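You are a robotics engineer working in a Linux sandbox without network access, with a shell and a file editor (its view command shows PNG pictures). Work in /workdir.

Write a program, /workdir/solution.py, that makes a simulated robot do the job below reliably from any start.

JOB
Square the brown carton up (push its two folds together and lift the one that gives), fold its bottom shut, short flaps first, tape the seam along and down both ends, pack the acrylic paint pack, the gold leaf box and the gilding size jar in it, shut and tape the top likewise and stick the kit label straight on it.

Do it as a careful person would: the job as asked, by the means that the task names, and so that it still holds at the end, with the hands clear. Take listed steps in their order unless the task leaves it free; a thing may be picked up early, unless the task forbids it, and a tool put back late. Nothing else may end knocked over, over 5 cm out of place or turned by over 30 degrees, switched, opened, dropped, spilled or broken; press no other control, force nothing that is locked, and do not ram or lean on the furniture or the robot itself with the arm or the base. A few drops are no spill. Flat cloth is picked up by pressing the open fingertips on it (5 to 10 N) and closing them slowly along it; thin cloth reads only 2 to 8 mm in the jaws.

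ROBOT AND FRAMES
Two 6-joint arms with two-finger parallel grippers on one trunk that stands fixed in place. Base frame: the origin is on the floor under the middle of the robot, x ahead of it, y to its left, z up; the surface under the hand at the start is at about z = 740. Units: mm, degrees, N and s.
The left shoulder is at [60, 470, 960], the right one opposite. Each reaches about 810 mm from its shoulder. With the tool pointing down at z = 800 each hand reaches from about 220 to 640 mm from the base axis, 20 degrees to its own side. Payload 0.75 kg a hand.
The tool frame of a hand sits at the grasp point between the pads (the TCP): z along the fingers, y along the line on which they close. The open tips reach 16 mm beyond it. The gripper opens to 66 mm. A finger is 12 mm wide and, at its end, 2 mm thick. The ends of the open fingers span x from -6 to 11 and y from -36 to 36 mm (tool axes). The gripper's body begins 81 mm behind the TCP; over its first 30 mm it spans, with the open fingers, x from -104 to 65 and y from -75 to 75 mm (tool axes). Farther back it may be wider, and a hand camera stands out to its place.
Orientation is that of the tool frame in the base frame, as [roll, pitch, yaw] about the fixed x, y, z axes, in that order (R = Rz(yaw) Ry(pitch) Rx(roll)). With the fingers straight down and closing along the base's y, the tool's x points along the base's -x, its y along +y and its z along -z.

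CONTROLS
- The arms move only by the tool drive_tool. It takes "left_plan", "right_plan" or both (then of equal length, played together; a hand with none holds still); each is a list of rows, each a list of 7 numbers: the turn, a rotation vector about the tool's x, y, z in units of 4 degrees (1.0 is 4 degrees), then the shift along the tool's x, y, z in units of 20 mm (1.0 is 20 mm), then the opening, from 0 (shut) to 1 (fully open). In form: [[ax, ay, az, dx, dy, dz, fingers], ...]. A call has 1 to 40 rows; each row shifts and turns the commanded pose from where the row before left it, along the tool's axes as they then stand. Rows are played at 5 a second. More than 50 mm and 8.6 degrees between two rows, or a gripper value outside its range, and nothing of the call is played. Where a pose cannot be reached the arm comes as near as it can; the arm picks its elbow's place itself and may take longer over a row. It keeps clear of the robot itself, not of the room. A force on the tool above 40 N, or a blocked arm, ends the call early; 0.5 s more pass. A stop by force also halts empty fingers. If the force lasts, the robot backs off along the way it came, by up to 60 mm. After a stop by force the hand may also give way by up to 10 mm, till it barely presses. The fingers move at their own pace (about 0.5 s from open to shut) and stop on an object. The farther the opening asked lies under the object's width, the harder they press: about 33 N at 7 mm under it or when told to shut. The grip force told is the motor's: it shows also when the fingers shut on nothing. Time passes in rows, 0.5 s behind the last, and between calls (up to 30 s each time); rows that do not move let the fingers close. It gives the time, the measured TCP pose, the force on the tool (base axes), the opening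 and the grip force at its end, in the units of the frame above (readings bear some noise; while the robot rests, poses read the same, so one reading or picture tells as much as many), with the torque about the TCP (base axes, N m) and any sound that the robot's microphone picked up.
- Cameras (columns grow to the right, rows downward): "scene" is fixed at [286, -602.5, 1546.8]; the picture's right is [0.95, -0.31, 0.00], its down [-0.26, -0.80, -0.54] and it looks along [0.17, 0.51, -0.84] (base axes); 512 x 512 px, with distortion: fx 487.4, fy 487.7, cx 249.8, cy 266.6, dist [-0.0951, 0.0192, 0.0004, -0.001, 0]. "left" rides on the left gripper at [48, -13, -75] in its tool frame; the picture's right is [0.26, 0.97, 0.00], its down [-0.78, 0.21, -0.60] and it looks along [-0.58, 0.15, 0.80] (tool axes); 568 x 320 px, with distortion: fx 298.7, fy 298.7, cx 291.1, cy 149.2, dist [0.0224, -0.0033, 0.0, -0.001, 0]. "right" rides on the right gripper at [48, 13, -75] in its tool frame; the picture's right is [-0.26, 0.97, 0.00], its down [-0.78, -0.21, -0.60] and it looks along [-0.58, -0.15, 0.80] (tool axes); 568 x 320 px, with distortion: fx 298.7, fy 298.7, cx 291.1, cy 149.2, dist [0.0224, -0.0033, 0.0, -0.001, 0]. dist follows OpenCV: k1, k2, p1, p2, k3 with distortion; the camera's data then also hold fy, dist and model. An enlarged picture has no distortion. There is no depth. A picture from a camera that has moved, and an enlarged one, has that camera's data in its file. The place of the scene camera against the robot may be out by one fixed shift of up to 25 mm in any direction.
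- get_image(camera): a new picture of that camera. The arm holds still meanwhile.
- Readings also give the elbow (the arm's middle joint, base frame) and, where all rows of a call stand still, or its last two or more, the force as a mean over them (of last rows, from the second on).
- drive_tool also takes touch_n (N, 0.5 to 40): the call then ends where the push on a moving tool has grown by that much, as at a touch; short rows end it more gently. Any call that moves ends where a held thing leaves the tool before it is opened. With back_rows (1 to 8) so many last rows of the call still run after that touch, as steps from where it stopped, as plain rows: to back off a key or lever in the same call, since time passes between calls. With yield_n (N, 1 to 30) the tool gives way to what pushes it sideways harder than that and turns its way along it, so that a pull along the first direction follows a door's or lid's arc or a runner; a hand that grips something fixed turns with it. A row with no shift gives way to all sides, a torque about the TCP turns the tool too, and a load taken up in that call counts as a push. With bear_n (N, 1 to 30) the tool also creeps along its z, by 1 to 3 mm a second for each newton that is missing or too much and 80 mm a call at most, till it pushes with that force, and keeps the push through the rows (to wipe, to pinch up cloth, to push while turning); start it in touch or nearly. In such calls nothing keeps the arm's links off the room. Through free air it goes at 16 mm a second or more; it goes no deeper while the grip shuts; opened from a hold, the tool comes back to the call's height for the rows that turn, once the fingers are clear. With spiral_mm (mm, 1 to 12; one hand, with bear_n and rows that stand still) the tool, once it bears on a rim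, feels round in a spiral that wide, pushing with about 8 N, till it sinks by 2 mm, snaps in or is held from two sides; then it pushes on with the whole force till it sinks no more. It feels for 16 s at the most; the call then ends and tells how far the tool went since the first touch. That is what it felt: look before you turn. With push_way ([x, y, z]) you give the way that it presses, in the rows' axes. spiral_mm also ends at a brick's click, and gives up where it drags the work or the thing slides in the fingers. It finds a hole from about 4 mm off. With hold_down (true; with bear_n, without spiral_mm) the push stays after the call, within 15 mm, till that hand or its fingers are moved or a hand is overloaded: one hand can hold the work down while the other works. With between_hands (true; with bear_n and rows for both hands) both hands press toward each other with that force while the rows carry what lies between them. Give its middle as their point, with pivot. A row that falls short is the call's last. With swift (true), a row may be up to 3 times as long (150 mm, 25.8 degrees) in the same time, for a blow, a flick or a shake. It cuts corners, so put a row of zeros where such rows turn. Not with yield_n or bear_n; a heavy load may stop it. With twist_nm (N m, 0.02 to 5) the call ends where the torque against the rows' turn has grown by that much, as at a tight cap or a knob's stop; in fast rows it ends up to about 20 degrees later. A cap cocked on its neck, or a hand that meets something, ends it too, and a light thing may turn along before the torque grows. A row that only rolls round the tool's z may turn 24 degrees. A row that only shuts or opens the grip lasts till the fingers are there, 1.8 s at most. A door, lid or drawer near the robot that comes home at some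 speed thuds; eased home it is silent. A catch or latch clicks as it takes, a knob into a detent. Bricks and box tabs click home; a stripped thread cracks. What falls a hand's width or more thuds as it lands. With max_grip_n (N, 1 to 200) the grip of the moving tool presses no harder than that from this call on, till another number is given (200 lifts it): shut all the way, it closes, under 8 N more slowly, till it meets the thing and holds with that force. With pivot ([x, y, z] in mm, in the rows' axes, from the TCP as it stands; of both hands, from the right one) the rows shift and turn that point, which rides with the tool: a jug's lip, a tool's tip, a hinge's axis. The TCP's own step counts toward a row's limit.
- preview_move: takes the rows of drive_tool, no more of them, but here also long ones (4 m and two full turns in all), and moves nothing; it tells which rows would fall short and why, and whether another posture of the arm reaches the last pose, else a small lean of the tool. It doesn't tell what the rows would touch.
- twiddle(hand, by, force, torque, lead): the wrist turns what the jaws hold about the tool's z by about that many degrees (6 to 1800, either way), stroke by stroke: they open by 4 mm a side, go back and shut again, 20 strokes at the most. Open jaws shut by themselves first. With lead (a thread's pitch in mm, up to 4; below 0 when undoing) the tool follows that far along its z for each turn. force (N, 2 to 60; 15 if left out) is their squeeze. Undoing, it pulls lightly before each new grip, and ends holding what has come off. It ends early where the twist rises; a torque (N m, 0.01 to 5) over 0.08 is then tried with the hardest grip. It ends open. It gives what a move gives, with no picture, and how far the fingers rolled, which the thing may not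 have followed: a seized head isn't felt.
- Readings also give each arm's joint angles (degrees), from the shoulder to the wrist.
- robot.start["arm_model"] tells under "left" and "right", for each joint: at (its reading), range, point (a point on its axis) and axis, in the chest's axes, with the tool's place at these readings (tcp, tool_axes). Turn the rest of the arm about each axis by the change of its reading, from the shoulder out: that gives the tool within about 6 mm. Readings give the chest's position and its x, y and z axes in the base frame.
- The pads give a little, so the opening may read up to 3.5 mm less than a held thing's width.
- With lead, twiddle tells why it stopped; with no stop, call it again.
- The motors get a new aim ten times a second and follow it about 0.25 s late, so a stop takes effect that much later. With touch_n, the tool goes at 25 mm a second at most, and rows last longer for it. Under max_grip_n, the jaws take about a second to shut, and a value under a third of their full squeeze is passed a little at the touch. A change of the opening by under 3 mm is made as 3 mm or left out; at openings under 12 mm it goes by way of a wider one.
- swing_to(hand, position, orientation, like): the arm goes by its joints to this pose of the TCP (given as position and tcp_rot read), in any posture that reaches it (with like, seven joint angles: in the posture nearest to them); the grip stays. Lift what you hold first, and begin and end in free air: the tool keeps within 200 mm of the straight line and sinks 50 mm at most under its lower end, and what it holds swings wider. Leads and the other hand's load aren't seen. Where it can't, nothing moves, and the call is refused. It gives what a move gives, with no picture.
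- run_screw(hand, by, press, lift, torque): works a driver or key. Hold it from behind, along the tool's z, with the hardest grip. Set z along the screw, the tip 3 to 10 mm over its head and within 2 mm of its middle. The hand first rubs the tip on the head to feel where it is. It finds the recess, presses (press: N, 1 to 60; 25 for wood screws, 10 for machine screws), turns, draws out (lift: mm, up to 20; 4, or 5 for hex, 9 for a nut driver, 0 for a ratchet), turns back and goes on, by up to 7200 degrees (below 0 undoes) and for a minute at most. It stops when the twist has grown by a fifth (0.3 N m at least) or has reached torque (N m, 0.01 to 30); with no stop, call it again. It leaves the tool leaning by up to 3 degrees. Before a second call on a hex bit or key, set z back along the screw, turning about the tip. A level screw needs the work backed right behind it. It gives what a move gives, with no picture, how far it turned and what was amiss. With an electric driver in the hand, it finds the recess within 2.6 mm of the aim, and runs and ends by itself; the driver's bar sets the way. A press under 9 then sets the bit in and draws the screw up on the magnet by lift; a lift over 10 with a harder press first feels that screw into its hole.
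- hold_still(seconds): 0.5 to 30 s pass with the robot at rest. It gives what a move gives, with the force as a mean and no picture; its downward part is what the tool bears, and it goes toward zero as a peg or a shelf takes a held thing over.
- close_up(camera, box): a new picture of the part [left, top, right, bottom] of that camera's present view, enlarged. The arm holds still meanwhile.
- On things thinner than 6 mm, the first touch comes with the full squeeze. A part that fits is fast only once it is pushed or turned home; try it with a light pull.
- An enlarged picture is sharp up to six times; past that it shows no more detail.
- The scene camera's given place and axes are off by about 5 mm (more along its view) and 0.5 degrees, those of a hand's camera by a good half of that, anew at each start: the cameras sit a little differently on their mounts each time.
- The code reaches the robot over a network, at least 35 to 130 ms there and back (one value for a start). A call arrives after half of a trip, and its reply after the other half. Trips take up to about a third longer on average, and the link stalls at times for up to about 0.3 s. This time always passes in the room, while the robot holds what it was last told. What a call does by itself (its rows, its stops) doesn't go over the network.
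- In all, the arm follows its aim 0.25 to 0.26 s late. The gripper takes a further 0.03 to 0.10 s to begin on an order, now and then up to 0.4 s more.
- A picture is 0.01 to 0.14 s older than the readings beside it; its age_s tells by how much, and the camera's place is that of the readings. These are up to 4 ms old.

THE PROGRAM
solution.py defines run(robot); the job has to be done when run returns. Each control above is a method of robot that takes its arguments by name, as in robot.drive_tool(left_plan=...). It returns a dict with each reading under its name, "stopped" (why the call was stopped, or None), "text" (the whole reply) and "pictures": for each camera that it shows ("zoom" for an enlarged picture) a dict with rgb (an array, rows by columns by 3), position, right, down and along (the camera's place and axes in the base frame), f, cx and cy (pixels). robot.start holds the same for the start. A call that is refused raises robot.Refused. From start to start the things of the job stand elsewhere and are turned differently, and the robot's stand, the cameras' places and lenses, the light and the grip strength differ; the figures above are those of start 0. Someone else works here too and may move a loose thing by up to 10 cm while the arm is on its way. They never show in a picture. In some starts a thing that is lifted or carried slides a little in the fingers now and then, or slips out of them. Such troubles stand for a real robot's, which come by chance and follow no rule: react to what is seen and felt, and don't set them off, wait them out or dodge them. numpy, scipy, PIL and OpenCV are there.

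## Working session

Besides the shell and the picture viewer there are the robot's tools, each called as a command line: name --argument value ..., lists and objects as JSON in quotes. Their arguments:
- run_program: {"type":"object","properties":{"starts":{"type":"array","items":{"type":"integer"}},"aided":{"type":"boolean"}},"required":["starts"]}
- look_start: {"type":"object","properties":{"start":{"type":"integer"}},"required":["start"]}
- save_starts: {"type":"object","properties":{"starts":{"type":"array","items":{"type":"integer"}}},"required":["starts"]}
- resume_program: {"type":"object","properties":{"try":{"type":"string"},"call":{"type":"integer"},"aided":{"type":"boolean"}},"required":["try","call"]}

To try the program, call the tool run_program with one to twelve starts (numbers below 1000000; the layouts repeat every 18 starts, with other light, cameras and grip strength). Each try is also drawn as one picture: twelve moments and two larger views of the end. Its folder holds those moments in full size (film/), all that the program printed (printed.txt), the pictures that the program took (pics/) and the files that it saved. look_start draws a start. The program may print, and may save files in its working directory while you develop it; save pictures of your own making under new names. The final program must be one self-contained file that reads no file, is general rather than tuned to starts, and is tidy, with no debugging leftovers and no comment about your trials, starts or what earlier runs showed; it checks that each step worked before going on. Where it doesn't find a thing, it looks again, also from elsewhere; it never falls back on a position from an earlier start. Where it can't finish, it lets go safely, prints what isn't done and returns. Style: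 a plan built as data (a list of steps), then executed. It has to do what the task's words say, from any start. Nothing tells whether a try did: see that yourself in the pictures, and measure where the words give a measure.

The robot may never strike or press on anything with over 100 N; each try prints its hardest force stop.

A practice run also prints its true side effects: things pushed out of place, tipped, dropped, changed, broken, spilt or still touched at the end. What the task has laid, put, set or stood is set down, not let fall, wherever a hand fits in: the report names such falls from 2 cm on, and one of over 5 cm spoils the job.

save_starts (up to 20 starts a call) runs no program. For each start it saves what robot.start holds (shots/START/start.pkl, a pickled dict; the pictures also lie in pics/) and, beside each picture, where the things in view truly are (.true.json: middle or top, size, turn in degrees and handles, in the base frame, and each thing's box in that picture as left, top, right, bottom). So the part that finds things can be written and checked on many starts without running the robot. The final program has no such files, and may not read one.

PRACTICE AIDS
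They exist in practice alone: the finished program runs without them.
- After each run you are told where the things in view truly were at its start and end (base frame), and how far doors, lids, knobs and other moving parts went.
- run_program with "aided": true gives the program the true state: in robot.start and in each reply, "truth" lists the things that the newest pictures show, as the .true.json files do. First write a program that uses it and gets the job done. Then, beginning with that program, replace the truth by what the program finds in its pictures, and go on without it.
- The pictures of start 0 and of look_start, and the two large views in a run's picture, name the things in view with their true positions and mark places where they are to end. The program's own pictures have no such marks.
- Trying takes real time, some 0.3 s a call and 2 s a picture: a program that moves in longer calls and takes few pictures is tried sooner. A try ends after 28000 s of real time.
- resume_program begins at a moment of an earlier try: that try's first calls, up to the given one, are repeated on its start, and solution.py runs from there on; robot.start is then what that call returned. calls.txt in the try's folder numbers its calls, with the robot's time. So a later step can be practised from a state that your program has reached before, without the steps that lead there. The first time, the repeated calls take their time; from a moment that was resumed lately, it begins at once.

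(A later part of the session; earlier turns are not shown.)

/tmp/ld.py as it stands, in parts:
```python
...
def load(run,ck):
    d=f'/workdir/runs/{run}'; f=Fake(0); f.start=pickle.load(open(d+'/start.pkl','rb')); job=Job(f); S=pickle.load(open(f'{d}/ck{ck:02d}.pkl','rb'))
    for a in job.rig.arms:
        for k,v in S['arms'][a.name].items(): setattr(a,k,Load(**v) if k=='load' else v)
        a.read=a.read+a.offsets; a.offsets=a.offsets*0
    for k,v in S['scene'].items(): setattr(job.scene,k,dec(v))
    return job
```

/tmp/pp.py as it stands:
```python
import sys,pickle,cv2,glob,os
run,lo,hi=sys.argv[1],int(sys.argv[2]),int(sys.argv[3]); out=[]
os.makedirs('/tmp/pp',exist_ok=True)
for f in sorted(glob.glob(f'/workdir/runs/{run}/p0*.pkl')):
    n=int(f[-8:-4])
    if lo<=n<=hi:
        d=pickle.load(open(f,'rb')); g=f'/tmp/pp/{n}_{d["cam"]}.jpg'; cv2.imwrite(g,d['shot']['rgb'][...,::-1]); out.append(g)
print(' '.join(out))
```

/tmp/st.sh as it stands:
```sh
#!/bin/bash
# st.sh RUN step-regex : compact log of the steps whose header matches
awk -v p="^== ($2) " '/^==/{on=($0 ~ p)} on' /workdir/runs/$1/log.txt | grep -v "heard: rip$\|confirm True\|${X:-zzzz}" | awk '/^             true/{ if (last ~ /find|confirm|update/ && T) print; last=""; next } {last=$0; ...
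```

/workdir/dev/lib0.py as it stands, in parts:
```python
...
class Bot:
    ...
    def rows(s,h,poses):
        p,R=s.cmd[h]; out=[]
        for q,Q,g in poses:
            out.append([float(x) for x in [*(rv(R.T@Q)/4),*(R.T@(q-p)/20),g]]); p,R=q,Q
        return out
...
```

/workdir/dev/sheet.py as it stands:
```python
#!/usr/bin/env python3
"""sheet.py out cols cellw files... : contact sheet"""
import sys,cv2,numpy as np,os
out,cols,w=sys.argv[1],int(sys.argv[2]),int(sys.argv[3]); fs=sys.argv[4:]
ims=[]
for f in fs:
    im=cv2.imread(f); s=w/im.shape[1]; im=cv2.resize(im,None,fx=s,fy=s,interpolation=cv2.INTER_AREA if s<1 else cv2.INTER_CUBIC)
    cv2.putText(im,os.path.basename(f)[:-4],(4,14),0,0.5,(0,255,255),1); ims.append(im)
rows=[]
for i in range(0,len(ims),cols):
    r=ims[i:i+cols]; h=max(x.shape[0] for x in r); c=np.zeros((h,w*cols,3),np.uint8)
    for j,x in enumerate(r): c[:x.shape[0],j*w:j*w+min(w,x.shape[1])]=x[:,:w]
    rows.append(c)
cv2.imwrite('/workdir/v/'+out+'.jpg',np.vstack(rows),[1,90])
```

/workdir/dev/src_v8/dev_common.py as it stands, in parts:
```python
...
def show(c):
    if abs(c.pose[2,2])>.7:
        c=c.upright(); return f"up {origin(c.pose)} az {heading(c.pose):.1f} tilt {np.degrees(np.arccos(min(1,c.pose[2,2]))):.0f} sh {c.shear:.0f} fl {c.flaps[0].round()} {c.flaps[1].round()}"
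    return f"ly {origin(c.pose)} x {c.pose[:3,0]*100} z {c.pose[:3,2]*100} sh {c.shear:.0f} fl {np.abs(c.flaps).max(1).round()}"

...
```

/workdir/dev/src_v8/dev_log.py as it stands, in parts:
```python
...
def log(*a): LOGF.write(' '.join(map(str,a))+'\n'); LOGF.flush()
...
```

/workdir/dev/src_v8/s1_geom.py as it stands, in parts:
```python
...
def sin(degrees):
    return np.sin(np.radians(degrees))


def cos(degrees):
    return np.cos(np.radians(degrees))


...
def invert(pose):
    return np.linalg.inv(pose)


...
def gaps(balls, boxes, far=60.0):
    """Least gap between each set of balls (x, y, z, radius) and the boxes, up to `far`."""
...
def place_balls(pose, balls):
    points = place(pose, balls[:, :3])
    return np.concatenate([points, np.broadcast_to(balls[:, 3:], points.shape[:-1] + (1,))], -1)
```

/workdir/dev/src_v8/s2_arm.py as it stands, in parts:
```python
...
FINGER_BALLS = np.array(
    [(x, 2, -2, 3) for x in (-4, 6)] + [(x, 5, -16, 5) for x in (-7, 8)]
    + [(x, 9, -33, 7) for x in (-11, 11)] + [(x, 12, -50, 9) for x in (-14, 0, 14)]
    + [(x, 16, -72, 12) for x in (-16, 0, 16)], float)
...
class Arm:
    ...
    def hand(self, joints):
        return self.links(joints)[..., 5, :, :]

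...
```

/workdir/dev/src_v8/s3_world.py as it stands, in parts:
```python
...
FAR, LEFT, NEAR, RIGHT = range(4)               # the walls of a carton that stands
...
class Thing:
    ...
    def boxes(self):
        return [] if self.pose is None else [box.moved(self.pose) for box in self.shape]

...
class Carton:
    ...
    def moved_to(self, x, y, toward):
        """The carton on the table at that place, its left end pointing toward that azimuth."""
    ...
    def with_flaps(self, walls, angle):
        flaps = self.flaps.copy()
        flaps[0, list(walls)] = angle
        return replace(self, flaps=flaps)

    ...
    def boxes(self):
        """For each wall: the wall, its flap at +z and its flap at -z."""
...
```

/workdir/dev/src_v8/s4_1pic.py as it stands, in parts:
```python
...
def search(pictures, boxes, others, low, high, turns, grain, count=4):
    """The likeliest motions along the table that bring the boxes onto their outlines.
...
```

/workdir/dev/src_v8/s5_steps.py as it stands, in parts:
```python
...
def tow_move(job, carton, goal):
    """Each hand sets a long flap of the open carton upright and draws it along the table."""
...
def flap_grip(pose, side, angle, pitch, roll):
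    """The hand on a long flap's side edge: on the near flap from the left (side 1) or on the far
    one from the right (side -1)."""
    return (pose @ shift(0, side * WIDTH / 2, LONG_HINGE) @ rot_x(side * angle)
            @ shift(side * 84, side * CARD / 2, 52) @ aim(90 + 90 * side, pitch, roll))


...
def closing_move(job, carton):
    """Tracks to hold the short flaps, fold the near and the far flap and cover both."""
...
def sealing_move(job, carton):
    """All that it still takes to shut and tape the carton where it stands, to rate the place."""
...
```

View /workdir/v/a.jpg

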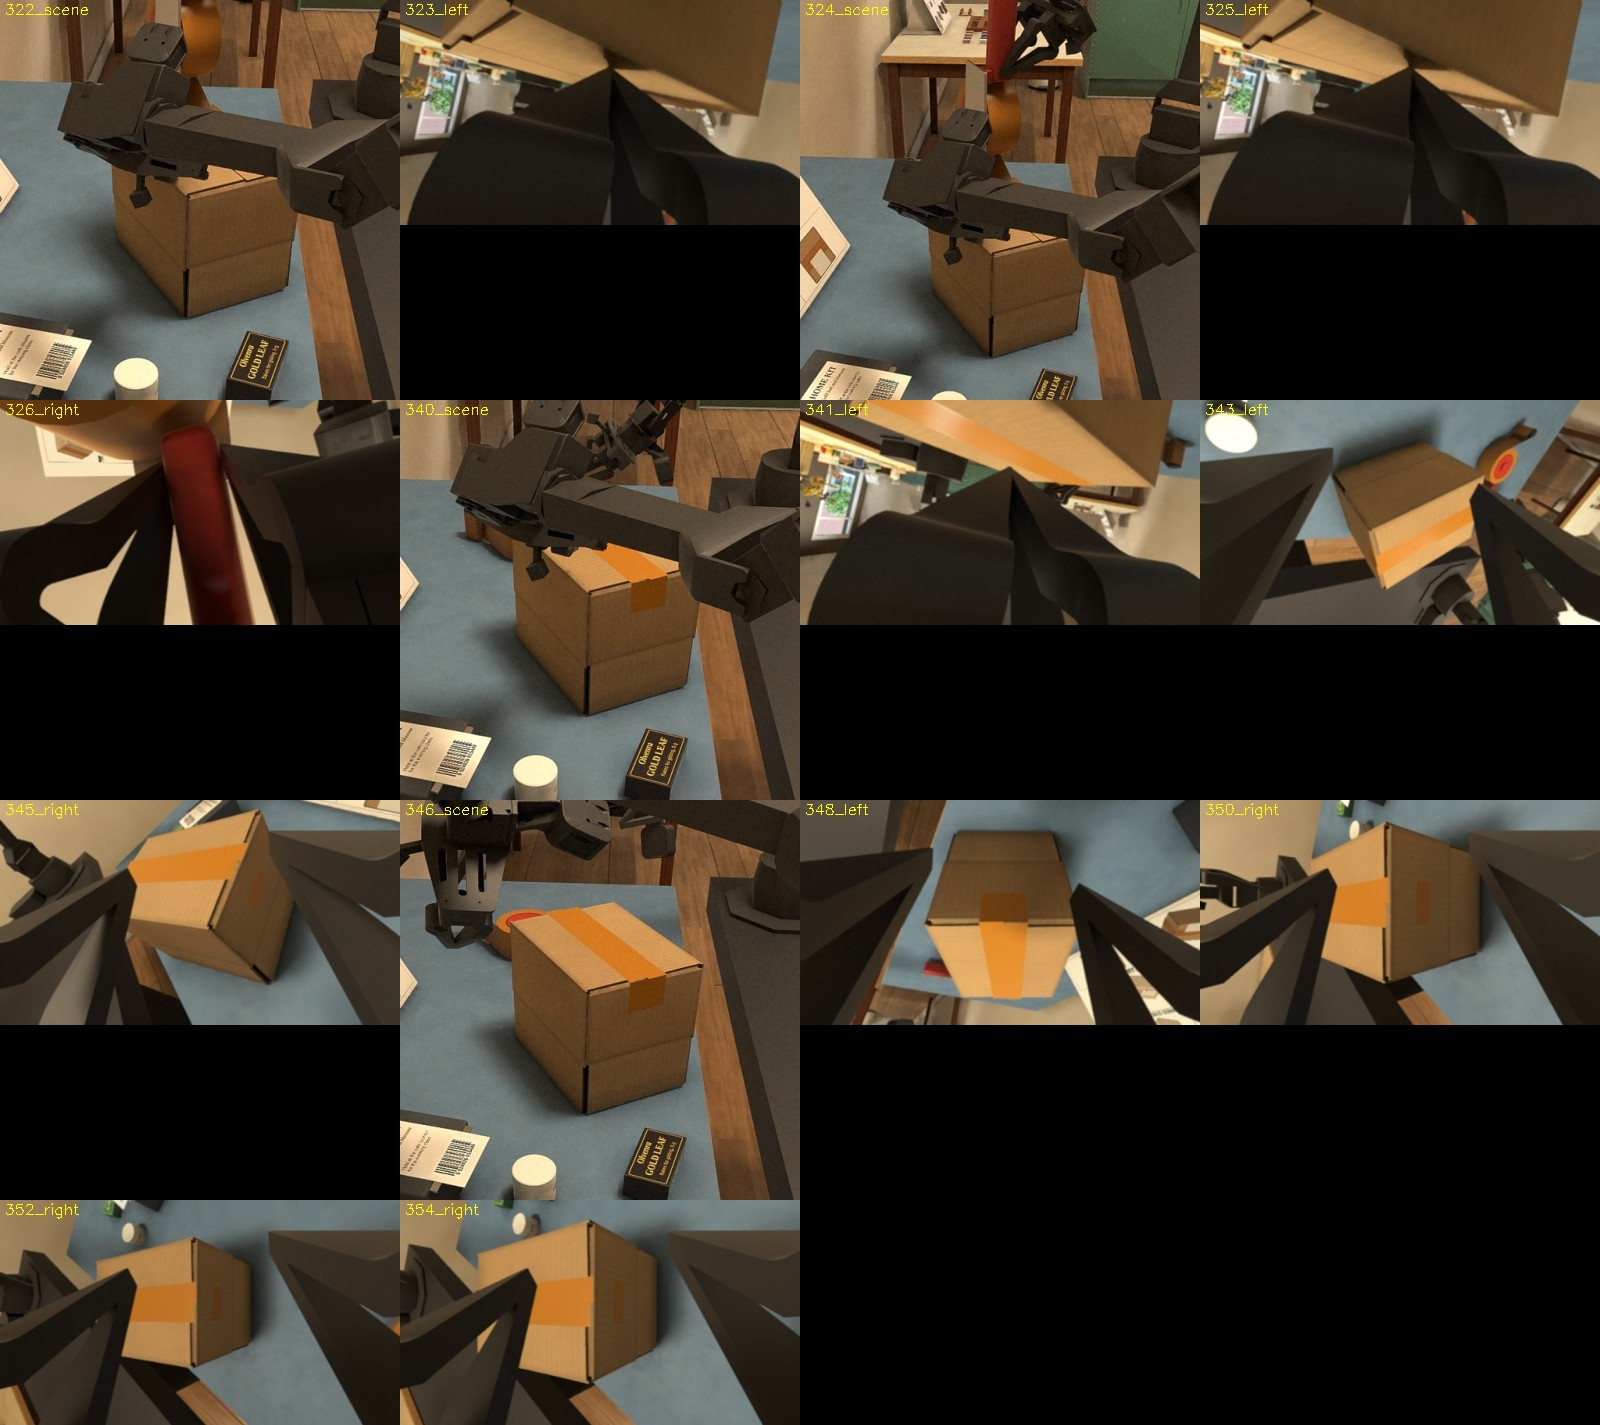

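```bash
cd /workdir; cat > /tmp/ih.py <<'EOF'
import re,glob,sys,numpy as np
num=lambda s:np.array([float(x) for x in re.findall(r'-?\d+\.?\d*',s)])
R={}
for f in sorted(glob.glob('/workdir/runs/*/log.txt'),key=lambda f:int(f.split('/')[-2].split('_')[0])):
    run=f.split('/')[-2]
    if int(run.split('_')[0])<int(sys.argv[1]): continue
    L=open(f).read().split('\n'); bel=tru=None
    for i,l in enumerate(L):
        if ' update ' in l and L[i+1].startswith('             true'): bel,tru=l,L[i+1]
        m=re.search(r'in_hand \[(\d+)/(\d+) p(\d)\].*nominal (\[.*?\]) seen (\[.*?\]) true slant (-?\d+) roller (\[.*?\])',l)
        if m and bel:
            n,s,t=num(m[4]),num(m[5]),num(m[7])
            try: b,c=[num(re.search(r'up \[(.*?)\]',x)[1]) for x in (bel,tru)]
            except: continue
            az=np.radians(float(re.search(r'az\s+(\S+)',bel)[1])); d=(c-b); dx=d[0]*np.cos(az)+d[1]*np.sin(az); dy=-d[0]*np.sin(az)+d[1]*np.cos(az)
            key=('start' if n[0]<-110 else 'mid','bottom' if b[2]>850 else 'top')
            R.setdefault(key,[]).append(np.r_[t-n,t-s,dx,dy,d[2]])
            if len(sys.argv)>2 and key[0]==sys.argv[2]: print(run,key[1],m[1],m[2],'true-nom',t-n,'true-seen',t-s,'carton',round(dx,1),round(dy,1),round(d[2],1))
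np.set_printoptions(precision=1,suppress=True,linewidth=150)
for k,v in R.items():
    v=np.array(v); v=v[np.abs(v).max(1)<25]; print(k,len(v),'\n  true-nom, true-seen, carton\n  mean',v.mean(0),'\n  sd  ',v.std(0),'\n  min ',v.min(0),'\n  max ',v.max(0))
EOF
python /tmp/ih.py 102 start; grep -n "def in_hand" -A32 src/s4_2eyes.py; grep -n "def update" -A22 src/s4_2eyes.py
```

```text
102_start109 bottom 90 153 true-nom [-1.  2. -1.] true-seen [-5.  3.  0.] carton -1.5 -1.5 2.8
102_start109 top 83 148 true-nom [-1.  1.  0.] true-seen [-5.  5.  1.] carton 1.5 1.0 0.0
102_start98 bottom 100 139 true-nom [ 2. -1.  2.] true-seen [-5. -5. -3.] carton 1.9 -6.1 4.3
102_start98 top 71 135 true-nom [1. 0. 2.] true-seen [-3.  1. -1.] carton 0.5 -0.2 0.1
102_start110 bottom 74 129 true-nom [2. 0. 0.] true-seen [-4. -1.  1.] carton -0.9 0.4 5.3
102_start110 top 52 104 true-nom [ 2. -1.  3.] true-seen [ 4. -1.  2.] carton 0.3 0.1 0.0
102_start102 bottom 85 148 true-nom [ 4.  2. -2.] true-seen [ 0.  2. -1.] carton 0.9 0.5 4.5
102_start102 top 87 151 true-nom [-1.  1. -2.] true-seen [-2.  1.  0.] carton 1.5 0.5 0.1
102_start115 bottom 60 101 true-nom [ 1. -2.  1.] true-seen [-5.  1. -1.] carton -0.8 2.0 3.6
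102_start115 top 56 123 true-nom [ 0. -1. -1.] true-seen [ 1. -3.  0.] carton -0.7 -0.2 0.0
102_start111 bottom 113 166 true-nom [ 1. -5. -1.] true-seen [ 1. -3.  2.] carton -0.1 -3.0 1.6
102_start111 top 88 146 true-nom [ 2. -3. -4.] true-seen [-3. -1.  0.] carton -1.1 -0.5 0.0
102_start113 bottom 122 166 true-nom [ 3.  0. -2.] true-seen [-5.  0. -2.] carton 0.4 -5.4 4.8
102_start113 top 88 154 true-nom [ 3. -4.  6.] true-seen [-4. -3. -3.] carton -0.5 0.4 0.1
102_start108 bottom 91 153 true-nom [ 1. -2. -1.] true-seen [ 0. -1. -1.] carton 3.2 -0.0 4.4
102_start108 top 89 157 true-nom [ 1. -2. -1.] true-seen [ 0. -2. -1.] carton -1.4 0.3 0.1
102_start108 top 90 161 true-nom [ 1. -1. -1.] true-seen [ 1. -1.  0.] carton -1.1 0.3 0.0
102_start104 bottom 126 178 true-nom [0. 1. 1.] true-seen [-2. -3.  0.] carton -0.8 0.2 4.5
102_start106 bottom 122 174 true-nom [ 2. -1.  0.] true-seen [-4. -2.  0.] carton 0.0 2.9 4.5
102_start106 top 105 170 true-nom [ 2. -4. -2.] true-seen [-7. -1. -2.] carton -0.5 0.7 0.1
102_start112 bottom 73 119 true-nom [ 0. -2. -1.] true-seen [ 0. -1.  0.] carton -0.5 3.7 4.7
102_start112 top 68 110 true-nom [-1.  2.  4.] true-seen [1. 0. 1.] carton 1.1 -0.1 0.1
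103_start110 top 45 90 true-nom [1. 1. 3.] true-seen [2. 0. 2.] carton 0.3 0.1 0.1
104_start104 bottom 128 188 true-nom [-1. -3. -1.] true-seen [-2. -1. -1.] carton -0.5 -0.7 4.5
107_start122 bottom 122 187 true-nom [3. 0. 1.] true-seen [-5.  0. -2.] carton -2.6 1.9 4.4
107_start122 top 110 181 true-nom [ 2. -6.  1.] true-seen [-5. -1. -3.] carton 1.7 0.4 -0.1
107_start128 bottom 90 153 true-nom [ 4. -7. -7.] true-seen [-5. -3. -2.] carton 0.8 -1.5 4.2
107_start128 top 86 156 true-nom [ 2. -2. -4.] true-seen [-4. -2. -1.] carton 1.0 0.5 0.0
107_start118 bottom 86 151 true-nom [1. 0. 3.] true-seen [-2.  1.  0.] carton -0.0 -0.2 4.5
107_start118 top 79 145 true-nom [ 1. -3.  3.] true-seen [-2.  1. -1.] carton -0.0 1.1 0.0
107_start120 bottom 100 171 true-nom [ 0.  0. -2.] true-seen [0. 0. 0.] carton 9.3 -0.3 3.4
107_start120 top 106 181 true-nom [ 2. -2.  0.] true-seen [0. 1. 0.] carton -1.1 0.7 0.0
107_start114 bottom 88 155 true-nom [ 0. -1.  1.] true-seen [0. 0. 1.] carton 1.3 0.9 4.8
107_start114 top 72 95 true-nom [ 2.  2. -2.] true-seen [-4. -2. -2.] carton 1.1 0.4 0.1
107_start125 bottom 91 168 true-nom [ 1. -7. -1.] true-seen [ 0. -1.  1.] carton 3.5 -1.4 3.1
107_start125 bottom 102 174 true-nom [ 0. -5. -4.] true-seen [-1. -3.  0.] carton 1.7 -1.1 1.5
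107_start125 top 67 151 true-nom [ 2. -3.  2.] true-seen [ 0. -1.  0.] carton -1.5 0.3 0.0
107_start119 bottom 119 168 true-nom [ 6. -5. -1.] true-seen [-6. -1. -3.] carton 3.0 -2.5 4.3
107_start119 bottom 121 169 true-nom [ 2. -5.  2.] true-seen [-6.  1. -3.] carton 2.0 -1.8 1.5
107_start119 top 109 172 true-nom [ 6. -6. -1.] true-seen [-5.  0. -3.] carton -0.3 0.1 0.0
107_start124 bottom 61 115 true-nom [ 4. -4.  4.] true-seen [ 3. -5.  1.] carton -1.1 1.5 5.2
107_start124 top 57 113 true-nom [ 1. -3.  3.] true-seen [ 0. -2.  0.] carton 0.5 -0.2 0.1
107_start123 bottom 124 169 true-nom [-2.  0. -1.] true-seen [-1.  1.  0.] carton 0.6 1.4 3.9
107_start123 top 101 169 true-nom [-2. -1.  3.] true-seen [-3.  0. -1.] carton 0.9 -0.1 0.1
107_start126 bottom 95 164 true-nom [ 1. -5.  1.] true-seen [-6.  2. -2.] carton 1.8 0.1 4.1
107_start126 top 88 156 true-nom [ 1. -4. -6.] true-seen [-5.  3. -3.] carton -1.0 1.1 0.0
107_start117 bottom 105 180 true-nom [ 4. -3.  1.] true-seen [-3. -1. -1.] carton 2.6 -1.7 4.8
107_start121 bottom 108 158 true-nom [ 2. -3. -3.] true-seen [-3.  2.  0.] carton 2.3 0.0 3.5
107_start121 top 99 176 true-nom [ 3.  0. -4.] true-seen [-5. -1.  0.] carton -0.5 1.3 0.1
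108_start119 bottom 120 159 true-nom [ 1. -6. -2.] true-seen [-7. -1. -3.] carton 2.4 -0.9 4.3
('start', 'bottom') 27 
  true-nom, true-seen, carton
  mean [ 1.5 -2.3 -0.5 -2.7 -0.7 -0.7  1.1 -0.5  4. ] 
  sd   [1.8 2.6 2.2 2.6 2.  1.4 2.2 2.2 1. ] 
  min  [-2.  -7.  -7.  -7.  -5.  -3.  -2.6 -6.1  1.5] 
  max  [6.  2.  4.  3.  3.  2.  9.3 3.7 5.3]
('mid', 'bottom') 24 
  true-nom, true-seen, carton
  mean [ 0.4 -4.1 -2.3 -1.2 -3.2 -1.6  0.  -0.5 -0.3] 
  sd   [2.3 3.  2.1 2.6 3.6 2.2 1.9 1.  0.1] 
  min  [ -3.  -11.   -9.   -7.   -9.   -7.   -2.3  -2.5  -0.6] 
  max  [ 8.   2.   0.   2.   2.   2.   7.8  1.4 -0.2]
('start', 'top') 23 
  true-nom, true-seen, carton
  mean [ 1.3 -1.7  0.1 -2.1 -0.4 -0.7  0.   0.3  0. ] 
  sd   [1.6 2.3 3.  2.8 1.8 1.5 1.  0.5 0.1] 
  min  [-2.  -6.  -6.  -7.  -3.  -3.  -1.5 -0.5 -0.1] 
  max  [6.  2.  6.  4.  5.  2.  1.7 1.3 0.1]
('mid', 'top') 23 
  true-nom, true-seen, carton
  mean [ 1.  -3.6 -2.4 -1.4 -1.4 -1.9 -0.2  0.7  0.1] 
  sd   [2.  3.4 2.9 1.8 2.5 2.  0.8 0.6 0. ] 
  min  [ -3.  -11.   -9.   -5.   -6.   -5.   -1.9  -0.5   0. ] 
  max  [5.  1.  2.  2.  3.  3.  1.3 2.3 0.1]
202:    def in_hand(self, thing, arm, grip):
203-        """The thing's pose as the cameras show it in the hand, which took it with the pose `grip`."""
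204-        def held(values):
205-            return thing.at(arm.pose @ back(PADS) @ nudge(values) @ invert(grip @ back(PADS)))
206-
207-        result = fit(self.glance(*extent(held(np.zeros(6)))), lambda values: held(values).boxes(),
208-                     SLIPPAGE, (25, 16, 9, 5, 3, 3), BACKDROP)
209-        return Sighting(held(result.values), result)
210-
211-    def confirm(self, thing, tolerance, leniency):
212-        """Whether the thing is where it is believed to be, by what shows as the arms stand."""
213-        sighting = self.refine(thing, self.glance(*extent(thing)))
214-        near = offset_between(thing, sighting.thing) < tolerance + leniency + sighting.fit.doubt
215-        sighting.tell(thing)
216-        hidden = sighting.fit.shown < min(12, 4 + 3 * sighting.fit.matched + leniency)
217-        return hidden or (near and sighting.fit.share > SURE - .09 * leniency)
218-
219-    def discover(self, things, pictures=()):
220-        """Search the whole table for the things, from ever more places."""
221-        missing, pictures = list(things), list(pictures)
222-        for spots in LOOKOUTS:
223-            for x, y in spots:
224-                arm = self.rig.left if y > -100 else self.rig.right
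225-                if arm.is_free:
226-                    pictures += self.face(arm, vec(x, y, TABLE), 160)
227-            pictures.append(self.snap(self.fixed))
228-            for thing in list(missing):
229-                best = best_sighting(sighting for posture in thing.postures()
230-                                     for sighting in self.locate(posture, pictures))
231-                if best and (self.sight([best.thing], pictures).tell(thing)
232-                             or self.sight([best.thing], self.views(*extent(best.thing))).tell(thing)):
233-                    missing = [other for other in missing if other is not thing]
234-            if not missing:
198:    def update(self, thing):
199-        """Correct what is believed about the thing by what shows as the arms stand."""
200-        self.near_by(thing, self.glance(*extent(thing))).tell(thing)
201-
202-    def in_hand(self, thing, arm, grip):
203-        """The thing's pose as the cameras show it in the hand, which took it with the pose `grip`."""
204-        def held(values):
205-            return thing.at(arm.pose @ back(PADS) @ nudge(values) @ invert(grip @ back(PADS)))
206-
207-        result = fit(self.glance(*extent(held(np.zeros(6)))), lambda values: held(values).boxes(),
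208-                     SLIPPAGE, (25, 16, 9, 5, 3, 3), BACKDROP)
209-        return Sighting(held(result.values), result)
210-
211-    def confirm(self, thing, tolerance, leniency):
212-        """Whether the thing is where it is believed to be, by what shows as the arms stand."""
213-        sighting = self.refine(thing, self.glance(*extent(thing)))
214-        near = offset_between(thing, sighting.thing) < tolerance + leniency + sighting.fit.doubt
215-        sighting.tell(thing)
216-        hidden = sighting.fit.shown < min(12, 4 + 3 * sighting.fit.matched + leniency)
217-        return hidden or (near and sighting.fit.share > SURE - .09 * leniency)
218-
219-    def discover(self, things, pictures=()):
220-        """Search the whole table for the things, from ever more places."""
```

```bash
cd /workdir; for s in 118 119 120; do echo "#### $s"; T=1 /tmp/st.sh 107_start$s '16' | head -50; done
```

```text
#### 118
== 16 draw it over for taping (call 549, t 1118)
 565 take l [232 67 882] e[2.2 2.2 -2] r0.4 F[-2 5 4] w2.5 | r [440 -103 887] e[-0.8 0.6 1.4] r0.2 F[1 0 2] w2.4
 567 move l [256 -134 896] e[2.6 3.5 2.2] r1.0 F[-3 14 5] w5.0 | r [494 -192 895] e[7.2 -9.1 0.5] r1.9 F[-11 -6 0] w2.5
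 572 find None [132/137 d1.1 n1 p3] up [381.1 -165.4 792.2] az 116.5 tilt 0 sh 94 fl [-3 -31 -8 -34] [90 90 90 90]
 true up [380.9 -165.6 792.2] az 116.9 tilt 0 sh 92 fl [-4 -32 -27 -34] [90 90 0 90]
!! Setback at 'draw it over for taping': it has not worked
 true up [380.6 -162.2 792.2] az 117.0 tilt 0 sh 92 fl [-4 -32 -27 -34] [90 90 0 90]
 577 away r [498 -193 985] e[-14.4 19.3 2.1] r3.2 F[-16 -5 -2] w44.8
 578 away l [218 -103 966] e[-4.8 -3.5 -3.8] r1.6 F[0 0 -4] w44.5
 578 find None [142/152 d0.9 n1 p3] up [381 -164.5 792.2] az 116.9 tilt 0 sh 93 fl [-3 -29 -1 -34] [90 90 90 90]
 true up [380.9 -165.6 792.2] az 116.9 tilt 0 sh 92 fl [-4 -32 -27 -34] [90 90 0 90]
== 16 draw it over for taping (call 581, t 1173)
 581 find None [142/152 d0.9 n1 p3] up [380.9 -164.6 792.2] az 116.9 tilt 0 sh 93 fl [-3 -29 2 -34] [90 90 90 90]
 true up [380.9 -165.6 792.2] az 116.9 tilt 0 sh 92 fl [-4 -32 -27 -34] [90 90 0 90]
 600 take l [274 -123 895] e[-1.9 0.6 0.2] r0.2 F[-3 9 1] w0.0 | r [489 -205 895] e[-0.4 -1.7 -0] r0.3 F[12 2 3] w2.4
!! Setback at 'draw it over for taping': the jaws have missed a flap
 true up [379.7 -162.1 792.2] az 116.9 tilt 0 sh 92 fl [-3 -32 -27 -34] [0 90 90 90]
 602 away r [509 -240 944] e[-2.4 -0.1 -3.1] r0.4 F[-9 -1 -2] w14.6
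 603 away l [256 -85 947] e[-1.2 0.1 -0.5] r0.3 F[4 -10 -2] w11.8
 603 find None [108/114 d1.0 n12 p3] up [380.3 -166.1 792.2] az 116.3 tilt 0 sh 94 fl [-2 -32 -30 -34] [90 90 90 90]
 true up [380 -165.6 792.2] az 116.9 tilt 0 sh 92 fl [-3 -32 -27 -34] [90 90 0 90]
== 16 draw it over for taping (call 606, t 1207)
 606 find None [102/109 d1.1 n1 p3] up [379.3 -166.4 792.2] az 116.3 tilt 0 sh 93 fl [-3 -31 -30 -33] [90 90 90 90]
 true up [380 -165.6 792.2] az 116.9 tilt 0 sh 92 fl [-3 -32 -27 -34] [90 90 0 90]
 623 take l [249 -138 887] e[-1 -1.2 0.2] r0.4 F[-2 7 2] w2.5 | r [488 -208 893] e[0.4 -1.2 -1.9] r0.2 F[4 1 3] w2.4
 624 move l [253 -138 894] e[-0.8 -0.4 -0] r0.4 F[-1 11 1] w2.4 | r [487 -185 893] e[0.1 -1.9 -0.8] r0.2 F[-13 -3 -1] w2.4
 625 find None [117/125 d1.0 n1 p3] up [370.7 -160.4 792.2] az 123.4 tilt 0 sh 94 fl [-3 -32 -10 -33] [90 90 90 90]
 true up [369.2 -159.6 792.3] az 123.8 tilt 0 sh 92 fl [-4 -32 -8 -34] [0 90 90 90]
#### 119
== 16 draw it over for taping (call 691, t 1383)
 707 take l [228 68 880] e[2.7 1.2 -3.6] r0.5 F[-1 6 5] w2.4 | r [442 -94 885] e[-0.6 1.1 0.2] r0.2 F[2 0 5] w2.4
 709 move l [258 -135 897] e[4.3 2.4 3.2] r1.1 F[-4 12 6] w4.4 | r [492 -191 894] e[5.7 -7.9 -0.5] r1.5 F[-12 -5 -1] w2.4
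 714 find None [150/158 d1.0 n1 p3] up [374.9 -157.1 792.2] az 120.2 tilt 0 sh 91 fl [-4 -27 -6 -34] [90 90 90 90]
 true up [374.8 -155.3 792.3] az 119.4 tilt 0 sh 92 fl [-4 -28 -31 -36] [90 90 0 90]
!! Setback at 'draw it over for taping': it has not worked
 true up [370.5 -154.8 792.3] az 120.0 tilt 0 sh 92 fl [-4 -28 -31 -36] [90 90 0 90]
 719 away r [502 -193 983] e[-11 18.7 0.6] r2.6 F[3 1 1] w45.6
 720 away l [210 -103 961] e[-13 -3.5 -9] r2.3 F[1 -1 -6] w44.5
 720 find None [165/179 d1.0 n11 p3] up [375.6 -157.5 792.2] az 120.1 tilt 0 sh 91 fl [-3 -28 -29 -34] [90 90 90 90]
 true up [374.7 -155.2 792.2] az 119.4 tilt 0 sh 92 fl [-4 -28 -31 -36] [0 90 90 90]
== 16 draw it over for taping (call 723, t 1441)
 723 find None [163/176 d1.1 n1 p3] up [374.9 -156.7 792.2] az 120.0 tilt 0 sh 91 fl [-4 -27 -31 -34] [90 90 90 90]
 true up [374.8 -155.3 792.3] az 119.4 tilt 0 sh 92 fl [-4 -28 -31 -36] [90 90 0 90]
 742 take l [240 -134 892] e[-4.2 1.1 5.7] r0.4 F[-4 12 5] w2.4 | r [489 -191 897] e[2.7 -1.4 2.2] r0.3 F[13 2 2] w2.4
 743 move l [255 -136 900] e[1.4 1.4 6.4] r0.4 F[-3 14 3] w2.4 | r [491 -188 896] e[4.4 -5.4 2.4] r0.9 F[-12 -5 2] w2.4
 748 find None [175/182 d1.0 n1 p3] up [373.5 -162.4 792.2] az 124.8 tilt 0 sh 92 fl [-3 -28 -10 -34] [90 90 90 90]
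 true up [373.1 -160.8 792.3] az 124.1 tilt 0 sh 92 fl [-4 -29 -11 -35] [90 90 0 90]
#### 120
== 16 draw it over for taping (call 692, t 1466)
 708 take l [236 71 885] e[2.9 1 -0.8] r0.6 F[-2 6 3] w2.2 | r [446 -96 882] e[-0.4 -0.7 -1.9] r0.4 F[5 0 4] w2.2
 710 move l [257 -135 897] e[3.6 1.8 3.2] r1.2 F[-2 12 4] w4.4 | r [494 -192 892] e[7.3 -9.4 -2.4] r1.6 F[-12 -5 -2] w2.2
 715 find None [166/180 d0.7 n1 p3] up [381.3 -156.5 792.2] az 117.8 tilt 0 sh 93 fl [-4 -34 -28 -33] [90 90 90 90]
 true up [381.1 -158 792.3] az 118.2 tilt 0 sh 92 fl [-4 -30 -29 -37] [90 90 0 90]
!! Setback at 'draw it over for taping': it has not worked
 true up [377.9 -161.3 792.3] az 117.8 tilt 0 sh 92 fl [-4 -30 -29 -37] [90 90 0 90]
 720 away r [501 -191 988] e[-12.1 21.4 5.2] r3.1 F[-18 -5 -4] w45.5
 721 away l [218 -101 965] e[-5.6 -2.3 -4.5] r1.5 F[1 -1 -5] w45.1
 721 find None [180/196 d0.8 n1 p3] up [381.3 -156.9 792.2] az 117.8 tilt 0 sh 93 fl [-5 -32 -28 -35] [90 90 90 90]
 true up [381.1 -158 792.3] az 118.2 tilt 0 sh 92 fl [-4 -30 -29 -37] [90 90 0 90]
== 16 draw it over for taping (call 724, t 1524)
 724 find None [175/192 d0.8 n1 p3] up [381.4 -156.7 792.2] az 117.7 tilt 0 sh 93 fl [-5 -32 -28 -35] [90 90 90 90]
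 true up [381.1 -158 792.3] az 118.2 tilt 0 sh 92 fl [-4 -30 -29 -37] [90 90 0 90]
 740 take l [251 -129 890] e[-1.8 0.1 2.5] r0.2 F[-2 12 1] w2.2 | r [494 -196 898] e[1.5 -2.5 3.5] r0.8 F[9 1 0] w2.2
 741 move l [256 -136 896] e[3.1 1.8 2.2] r0.2 F[-2 12 3] w2.2 | r [492 -188 898] e[5.1 -5.5 3.6] r0.9 F[-13 -6 1] w2.2
 746 find None [158/170 d1.0 n1 p3] up [370.5 -158 792.2] az 124.7 tilt 0 sh 93 fl [-4 -32 -8 -36] [90 90 90 90]
 true up [370.8 -159.8 792.3] az 125.0 tilt 0 sh 92 fl [-4 -30 -9 -37] [90 90 0 90]
```

```bash
cd /workdir; for r in $(ls runs | grep "^10[27]_"); do T=1 /tmp/st.sh $r '16' | grep -A3 " move l" | grep "move l\|true" | head -2 | tr '\n' ' ' | sed 's/r[0-9].[0-9] F\[[^]]*\]//g; s/tilt 0//; s/\] \[[-0-9 ]*\] *$/]/' | cut -c5-170 | sed "s/^/${r:0:3}.${r:9} /"; echo; done | grep .
```

```text
102.102  move l [257 -137 897] e[4 0.8 2.7]  w4.8 | r [496 -195 895] e[9.5 -12 1.3]  w2.4  true up [376 -149.9 792.2] az 121.7  sh 92 fl [2 -33 -28 -36]
102.106  move l [251 -137 891] e[-2.2 0.6 -2.7]  w2.2 | r [487 -184 894] e[0.5 -1.4 0.4]  w2.2  true up [370.8 -163.6 792.3] az 124.3  sh 92 fl [-8 -34 -7 -36]
102.108  move l [253 -135 894] e[-0 2.2 -0.2]  w2.5 | r [486 -181 899] e[-0.6 1.2 4.7]  w2.5  true up [370.5 -160.6 792.3] az 124.5  sh 92 fl [-8 -34 -7 -34]
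102.109  move l [266 -135 893] e[0.5 2.7 -1]  w2.4 | r [500 -185 899] e[1.8 -2 4.5]  w2.4  true up [382.5 -159.2 792.2] az 123.7  sh 92 fl [-8 -32 -8 -33]
102.110  move l [257 43 907] e[0 0 0]  w3.0 | r [436 -86 905] e[0 0 0]  w2.3  true up [341.7 -25.5 803.3] az 106.3 tilt 5 sh 92 fl [14 -32 1 -48]
102.111  move l [257 -135 895] e[3.4 1.9 0.5]  w2.4 | r [487 -181 897] e[0 1.9 3.4]  w2.2  true up [367.5 -158.5 792.2] az 124.0  sh 92 fl [-8 -35 -10 -36]
102.112  move l [254 -135 893] e[0.1 2 -0.9]  w2.4 | r [488 -187 897] e[1.6 -4 3.2]  w2.4  true up [369.8 -158.2 792.3] az 123.9  sh 92 fl [-8 -32 -8 -36]
102.113  move l [252 -137 896] e[-1.6 0.2 2.1]  w2.3 | r [489 -184 894] e[2 -1.6 0.2]  w2.3  true up [369.6 -160.8 792.3] az 124.4  sh 92 fl [-8 -34 -12 -34]
102.115  move l [253 -136 895] e[-0.6 1.2 1.3]  w2.4 | r [486 -178 895] e[-1.1 4.3 1]  w2.4  true up [371.1 -159.4 792.3] az 123.1  sh 92 fl [-7 -34 -16 -36]
102.98  move l [253 -137 894] e[-0.3 0.7 0.4]  w2.5 | r [488 -180 898] e[1.4 2.5 4]  w2.2  true up [367.7 -160.2 792.2] az 123.9  sh 92 fl [-8 -35 -9 -35]
107.114  move l [254 -135 894] e[0.8 2.4 0.4]  w2.2 | r [488 -184 892] e[1.6 -1.1 -2.2]  w2.2  true up [372.6 -162.1 792.3] az 123.7  sh 92 fl [-8 -33 -10 -35]
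107.118  move l [256 -134 896] e[2.6 3.5 2.2]  w5.0 | r [494 -192 895] e[7.2 -9.1 0.5]  w2.5  true up [380.9 -165.6 792.2] az 116.9  sh 92 fl [-4 -32 -27 -34]
107.119  move l [258 -135 897] e[4.3 2.4 3.2]  w4.4 | r [492 -191 894] e[5.7 -7.9 -0.5]  w2.4  true up [374.8 -155.3 792.3] az 119.4  sh 92 fl [-4 -28 -31 -36]
107.120  move l [257 -135 897] e[3.6 1.8 3.2]  w4.4 | r [494 -192 892] e[7.3 -9.4 -2.4]  w2.2  true up [381.1 -158 792.3] az 118.2  sh 92 fl [-4 -30 -29 -37]
107.121  move l [253 -135 894] e[-0.4 1.9 -0.4]  w2.5 | r [487 -182 896] e[0.5 0.6 2.4]  w2.2  true up [368 -157.9 792.2] az 123.6  sh 92 fl [-8 -33 -8 -33]
107.122  move l [254 -135 894] e[0.6 2.2 0.3]  w2.5 | r [486 -181 897] e[-0.6 1.9 2.9]  w2.5  true up [369.4 -158.2 792.3] az 123.8  sh 92 fl [-9 -34 -8 -37]
107.123  move l [254 -136 897] e[0.3 1 3]  w2.3 | r [486 -183 895] e[-0.6 0.1 1.2]  w2.3  true up [371.9 -159.8 792.2] az 121.9  sh 92 fl [-8 -33 -12 -36]
107.124  move l [252 -136 894] e[-0.9 1.6 -0.5]  w2.3 | r [485 -185 896] e[-1.5 -2.1 1.7]  w2.3  true up [372.2 -163.6 792.3] az 124.0  sh 92 fl [-9 -32 -8 -37]
107.125  move l [254 -136 894] e[0.5 1.4 -0.4]  w2.4 | r [486 -182 894] e[-0.6 0.8 -0.2]  w2.4  true up [371.8 -160.5 792.3] az 124.4  sh 92 fl [-8 -34 -8 -36]
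107.126  move l [254 -136 893] e[0.4 1.7 -0.7]  w2.7 | r [486 -183 894] e[-0.8 -0.2 0.1]  w2.7  true up [370.3 -158.2 792.2] az 124.0  sh 92 fl [-8 -32 -8 -34]
107.128  move l [255 -134 892] e[1.2 3.3 -2]  w2.3 | r [488 -182 897] e[1.9 0.6 2.8]  w2.3  true up [372.5 -163.9 792.3] az 124.1  sh 92 fl [-8 -34 -8 -36]
```

```bash
cd /workdir; T=1 /tmp/st.sh 107_start118 '0' | tail -9;  python dev/sheet.py a 4 480 $(python /tmp/pp.py 107_start118 556 577) $(python /tmp/pp.py 107_start120 715 716)
```

```text
 calibrated 2664 2731 21
 edges 270.0 490.0 gauge [0.4 -3.4 0] -0.0 offs [-0.6 -0.4 -0.1 2.3 -0.1 -0.2] [-0.7 -0.2 0.3 0.9 0.3 -5.7]
 ly [451.9 -141 746.1] x [-62 -78.5 0] z [-78.5 62 0] sh 2 fl [0 0]
 tape gun [480.1 -471.3] 27 err [-2.1 1.2] -1.3
 label feeder [564.2 174.6] 0 err [-1.3 -1.9] 0.1
 leaflet [720.6 -207.7] 6
 acrylic paint pack [421.9 299.8] -57 err [1.3 0.2] 1.1
 gold leaf box [341.6 127.9] -12 err [3 2.3] 0.5
 gilding size jar [314.4 267] 0 err [0.8 -0.6] 0.0
```

View /workdir/v/a.jpg

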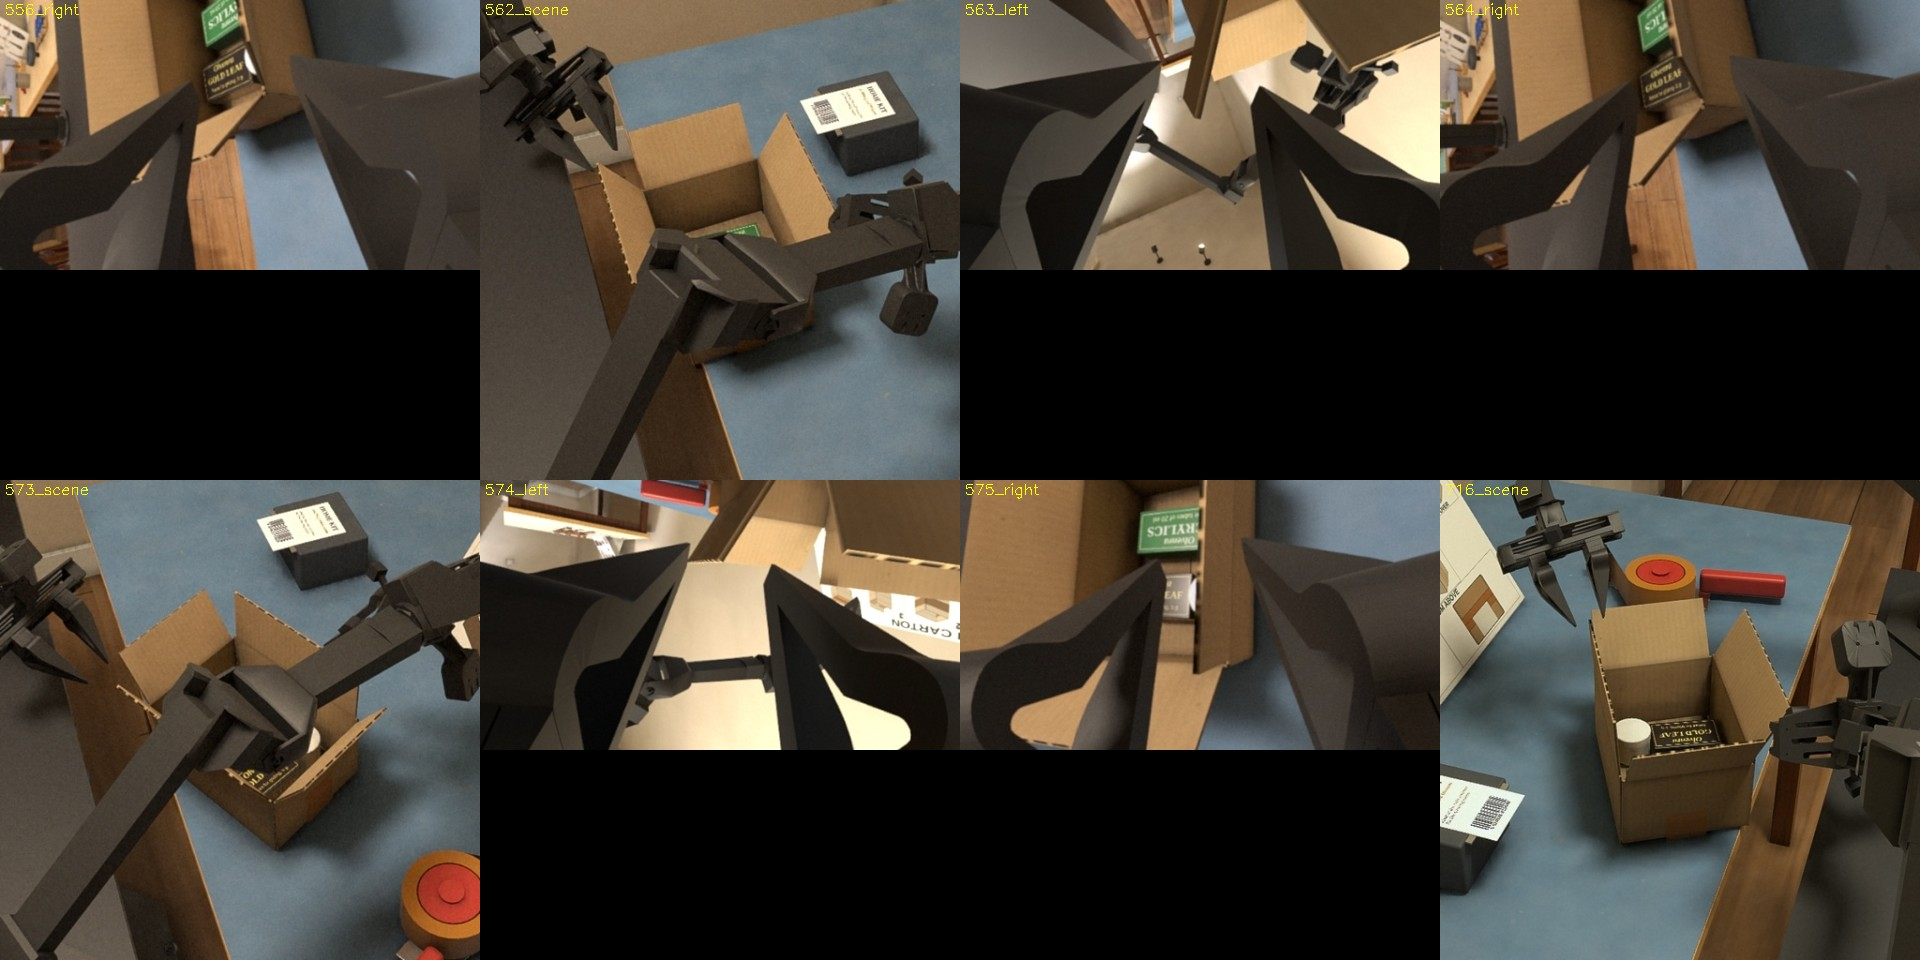

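```bash
cd /workdir/src; cat /tmp/ld.py; cat > /tmp/t1.py <<'EOF'
exec(open('/tmp/ld.py').read())
job=load('107_start119',16); c=job.scene.carton; print(show(c))
for near in (-8,-14,-20,-26,-32):
    print(near,[round(sealing_move(job,c.with_flaps([NEAR],near).with_flaps([FAR],-8).moved_to(x,y,a)).spare,1) for x,y,a in ((370,-160,124),(370,-145,124),(375,-160,120),(380,-160,118),(370,-160,128),(370,-165,124))])
goal=c.with_flaps((NEAR,FAR),-8).moved_to(370,-160,124)
m=tow_move(job,c,goal)
for t in m.tracks: 
    p=invert(goal.pose)@t.arm.hand(t.rows[t.spans['move'][-1].stop-1,:6]); print(t.spare,p.round(2))
for short in (-26,-30,-36):
  for last in (-8,-14,-20):
    g=goal.with_flaps((LEFT,RIGHT),short); box=[g.boxes()[3*LEFT+1]]
    out=[]
    for pitch in (28,36,45):
        H=flap_grip(g.pose,1,last,pitch,180)
        b=np.vstack([place_balls(H@np.diag([1,s,1,1]),FINGER_BALLS) for s in (1,-1)])
        out.append(round(float(gaps(b,box)),1))
    print(short,last,out)
EOF
python /tmp/t1.py
```

```text
import sys; ARGS=sys.argv[1:]; sys.argv=sys.argv[:1]
exec(open('/workdir/src/dry.py').read())
np.set_printoptions(precision=1,suppress=True,linewidth=170)
def dec(v):
    if isinstance(v,tuple) and v and isinstance(v[0],str) and v[0]=='@': return globals()[v[1]](**{k:dec(x) for k,x in v[2].items() if v[1]=='Box' or k in globals()[v[1]].__dataclass_fields__})
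    if isinstance(v,list): return [dec(x) for x in v]
    return v
def load(run,ck):
    d=f'/workdir/runs/{run}'; f=Fake(0); f.start=pickle.load(open(d+'/start.pkl','rb')); job=Job(f); S=pickle.load(open(f'{d}/ck{ck:02d}.pkl','rb'))
    for a in job.rig.arms:
        for k,v in S['arms'][a.name].items(): setattr(a,k,Load(**v) if k=='load' else v)
        a.read=a.read+a.offsets; a.offsets=a.offsets*0
    for k,v in S['scene'].items(): setattr(job.scene,k,dec(v))
    return job
up [334.9 -14.5 792.2] az 91.7 tilt 0 sh 92 fl [-34. -33. -36. -35.] [90. 90. 90. 90.]
-8 [np.float64(4.6), np.float64(1.1), np.float64(-0.8), np.float64(-6.1), np.float64(7.2), np.float64(6.4)]
-14 [np.float64(4.6), np.float64(1.1), np.float64(-0.8), np.float64(-6.1), np.float64(7.2), np.float64(6.4)]
-20 [np.float64(4.6), np.float64(1.1), np.float64(-0.8), np.float64(-6.1), np.float64(7.2), np.float64(6.4)]
-26 [np.float64(4.6), np.float64(1.1), np.float64(-0.8), np.float64(-6.1), np.float64(7.2), np.float64(6.4)]
-32 [np.float64(4.6), np.float64(1.1), np.float64(-0.8), np.float64(-6.1), np.float64(7.2), np.float64(6.4)]
12.0 [[  0.5  -0.   -0.9  84. ]
 [ -0.1  -1.   -0.1  84. ]
 [ -0.9   0.1  -0.5 101.8]
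 [  0.    0.    0.    1. ]]
12.0 [[  0.7  -0.    0.7 -84. ]
 [ -0.1  -1.    0.1 -84. ]
 [  0.7  -0.1  -0.7 101.8]
 [  0.    0.    0.    1. ]]
-26 -8 [-7.3, -2.2, 5.8]
-26 -14 [-0.7, 2.7, 9.2]
-26 -20 [6.0, 9.1, 14.6]
-30 -8 [-3.0, 2.5, 10.3]
-30 -14 [1.0, 5.8, 12.9]
-30 -20 [6.7, 11.0, 17.4]
-36 -8 [3.7, 10.2, 17.8]
-36 -14 [4.9, 12.2, 19.6]
-36 -20 [8.4, 15.9, 22.9]
```

```bash
cd /workdir/src; cat > /tmp/t1.py <<'EOF'
exec(open('/tmp/ld.py').read())
for run in ('107_start119','107_start118','107_start120','107_start123'):
  job=load(run,16); c=job.scene.carton; print(run,show(c))
  for a in (-8,-20,-36):
    g=c.with_flaps((NEAR,FAR),a); out=[]
    for x,y,az in ((370,-160,124),(370,-145,124),(370,-160,128),(385,-160,128)):
        goal=g.moved_to(x,y,az)
        m=tow_move(job,g,goal)
        out.append(([round(float(t.spare)) for t in closing_move(job,goal).tracks],[round(float(t.spare)) for t in m.tracks],round(float(m.limit)),round(float(sealing_move(job,goal).spare))))
    print(' ',a,*out)
EOF
python /tmp/t1.py
```

```text
107_start119 up [334.9 -14.5 792.2] az 91.7 tilt 0 sh 92 fl [-34. -33. -36. -35.] [90. 90. 90. 90.]Traceback (most recent call last):
  File "/tmp/t1.py", line 9, in <module>
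    out.append(([round(float(t.spare)) for t in closing_move(job,goal).tracks],[round(float(t.spare)) for t in m.tracks],round(float(m.limit)),round(float(sealing_move(job,goal).spare))))
                                                                                ~~~~~^^^^^^^^^^^^^^^^
OverflowError: cannot convert float infinity to integer
```

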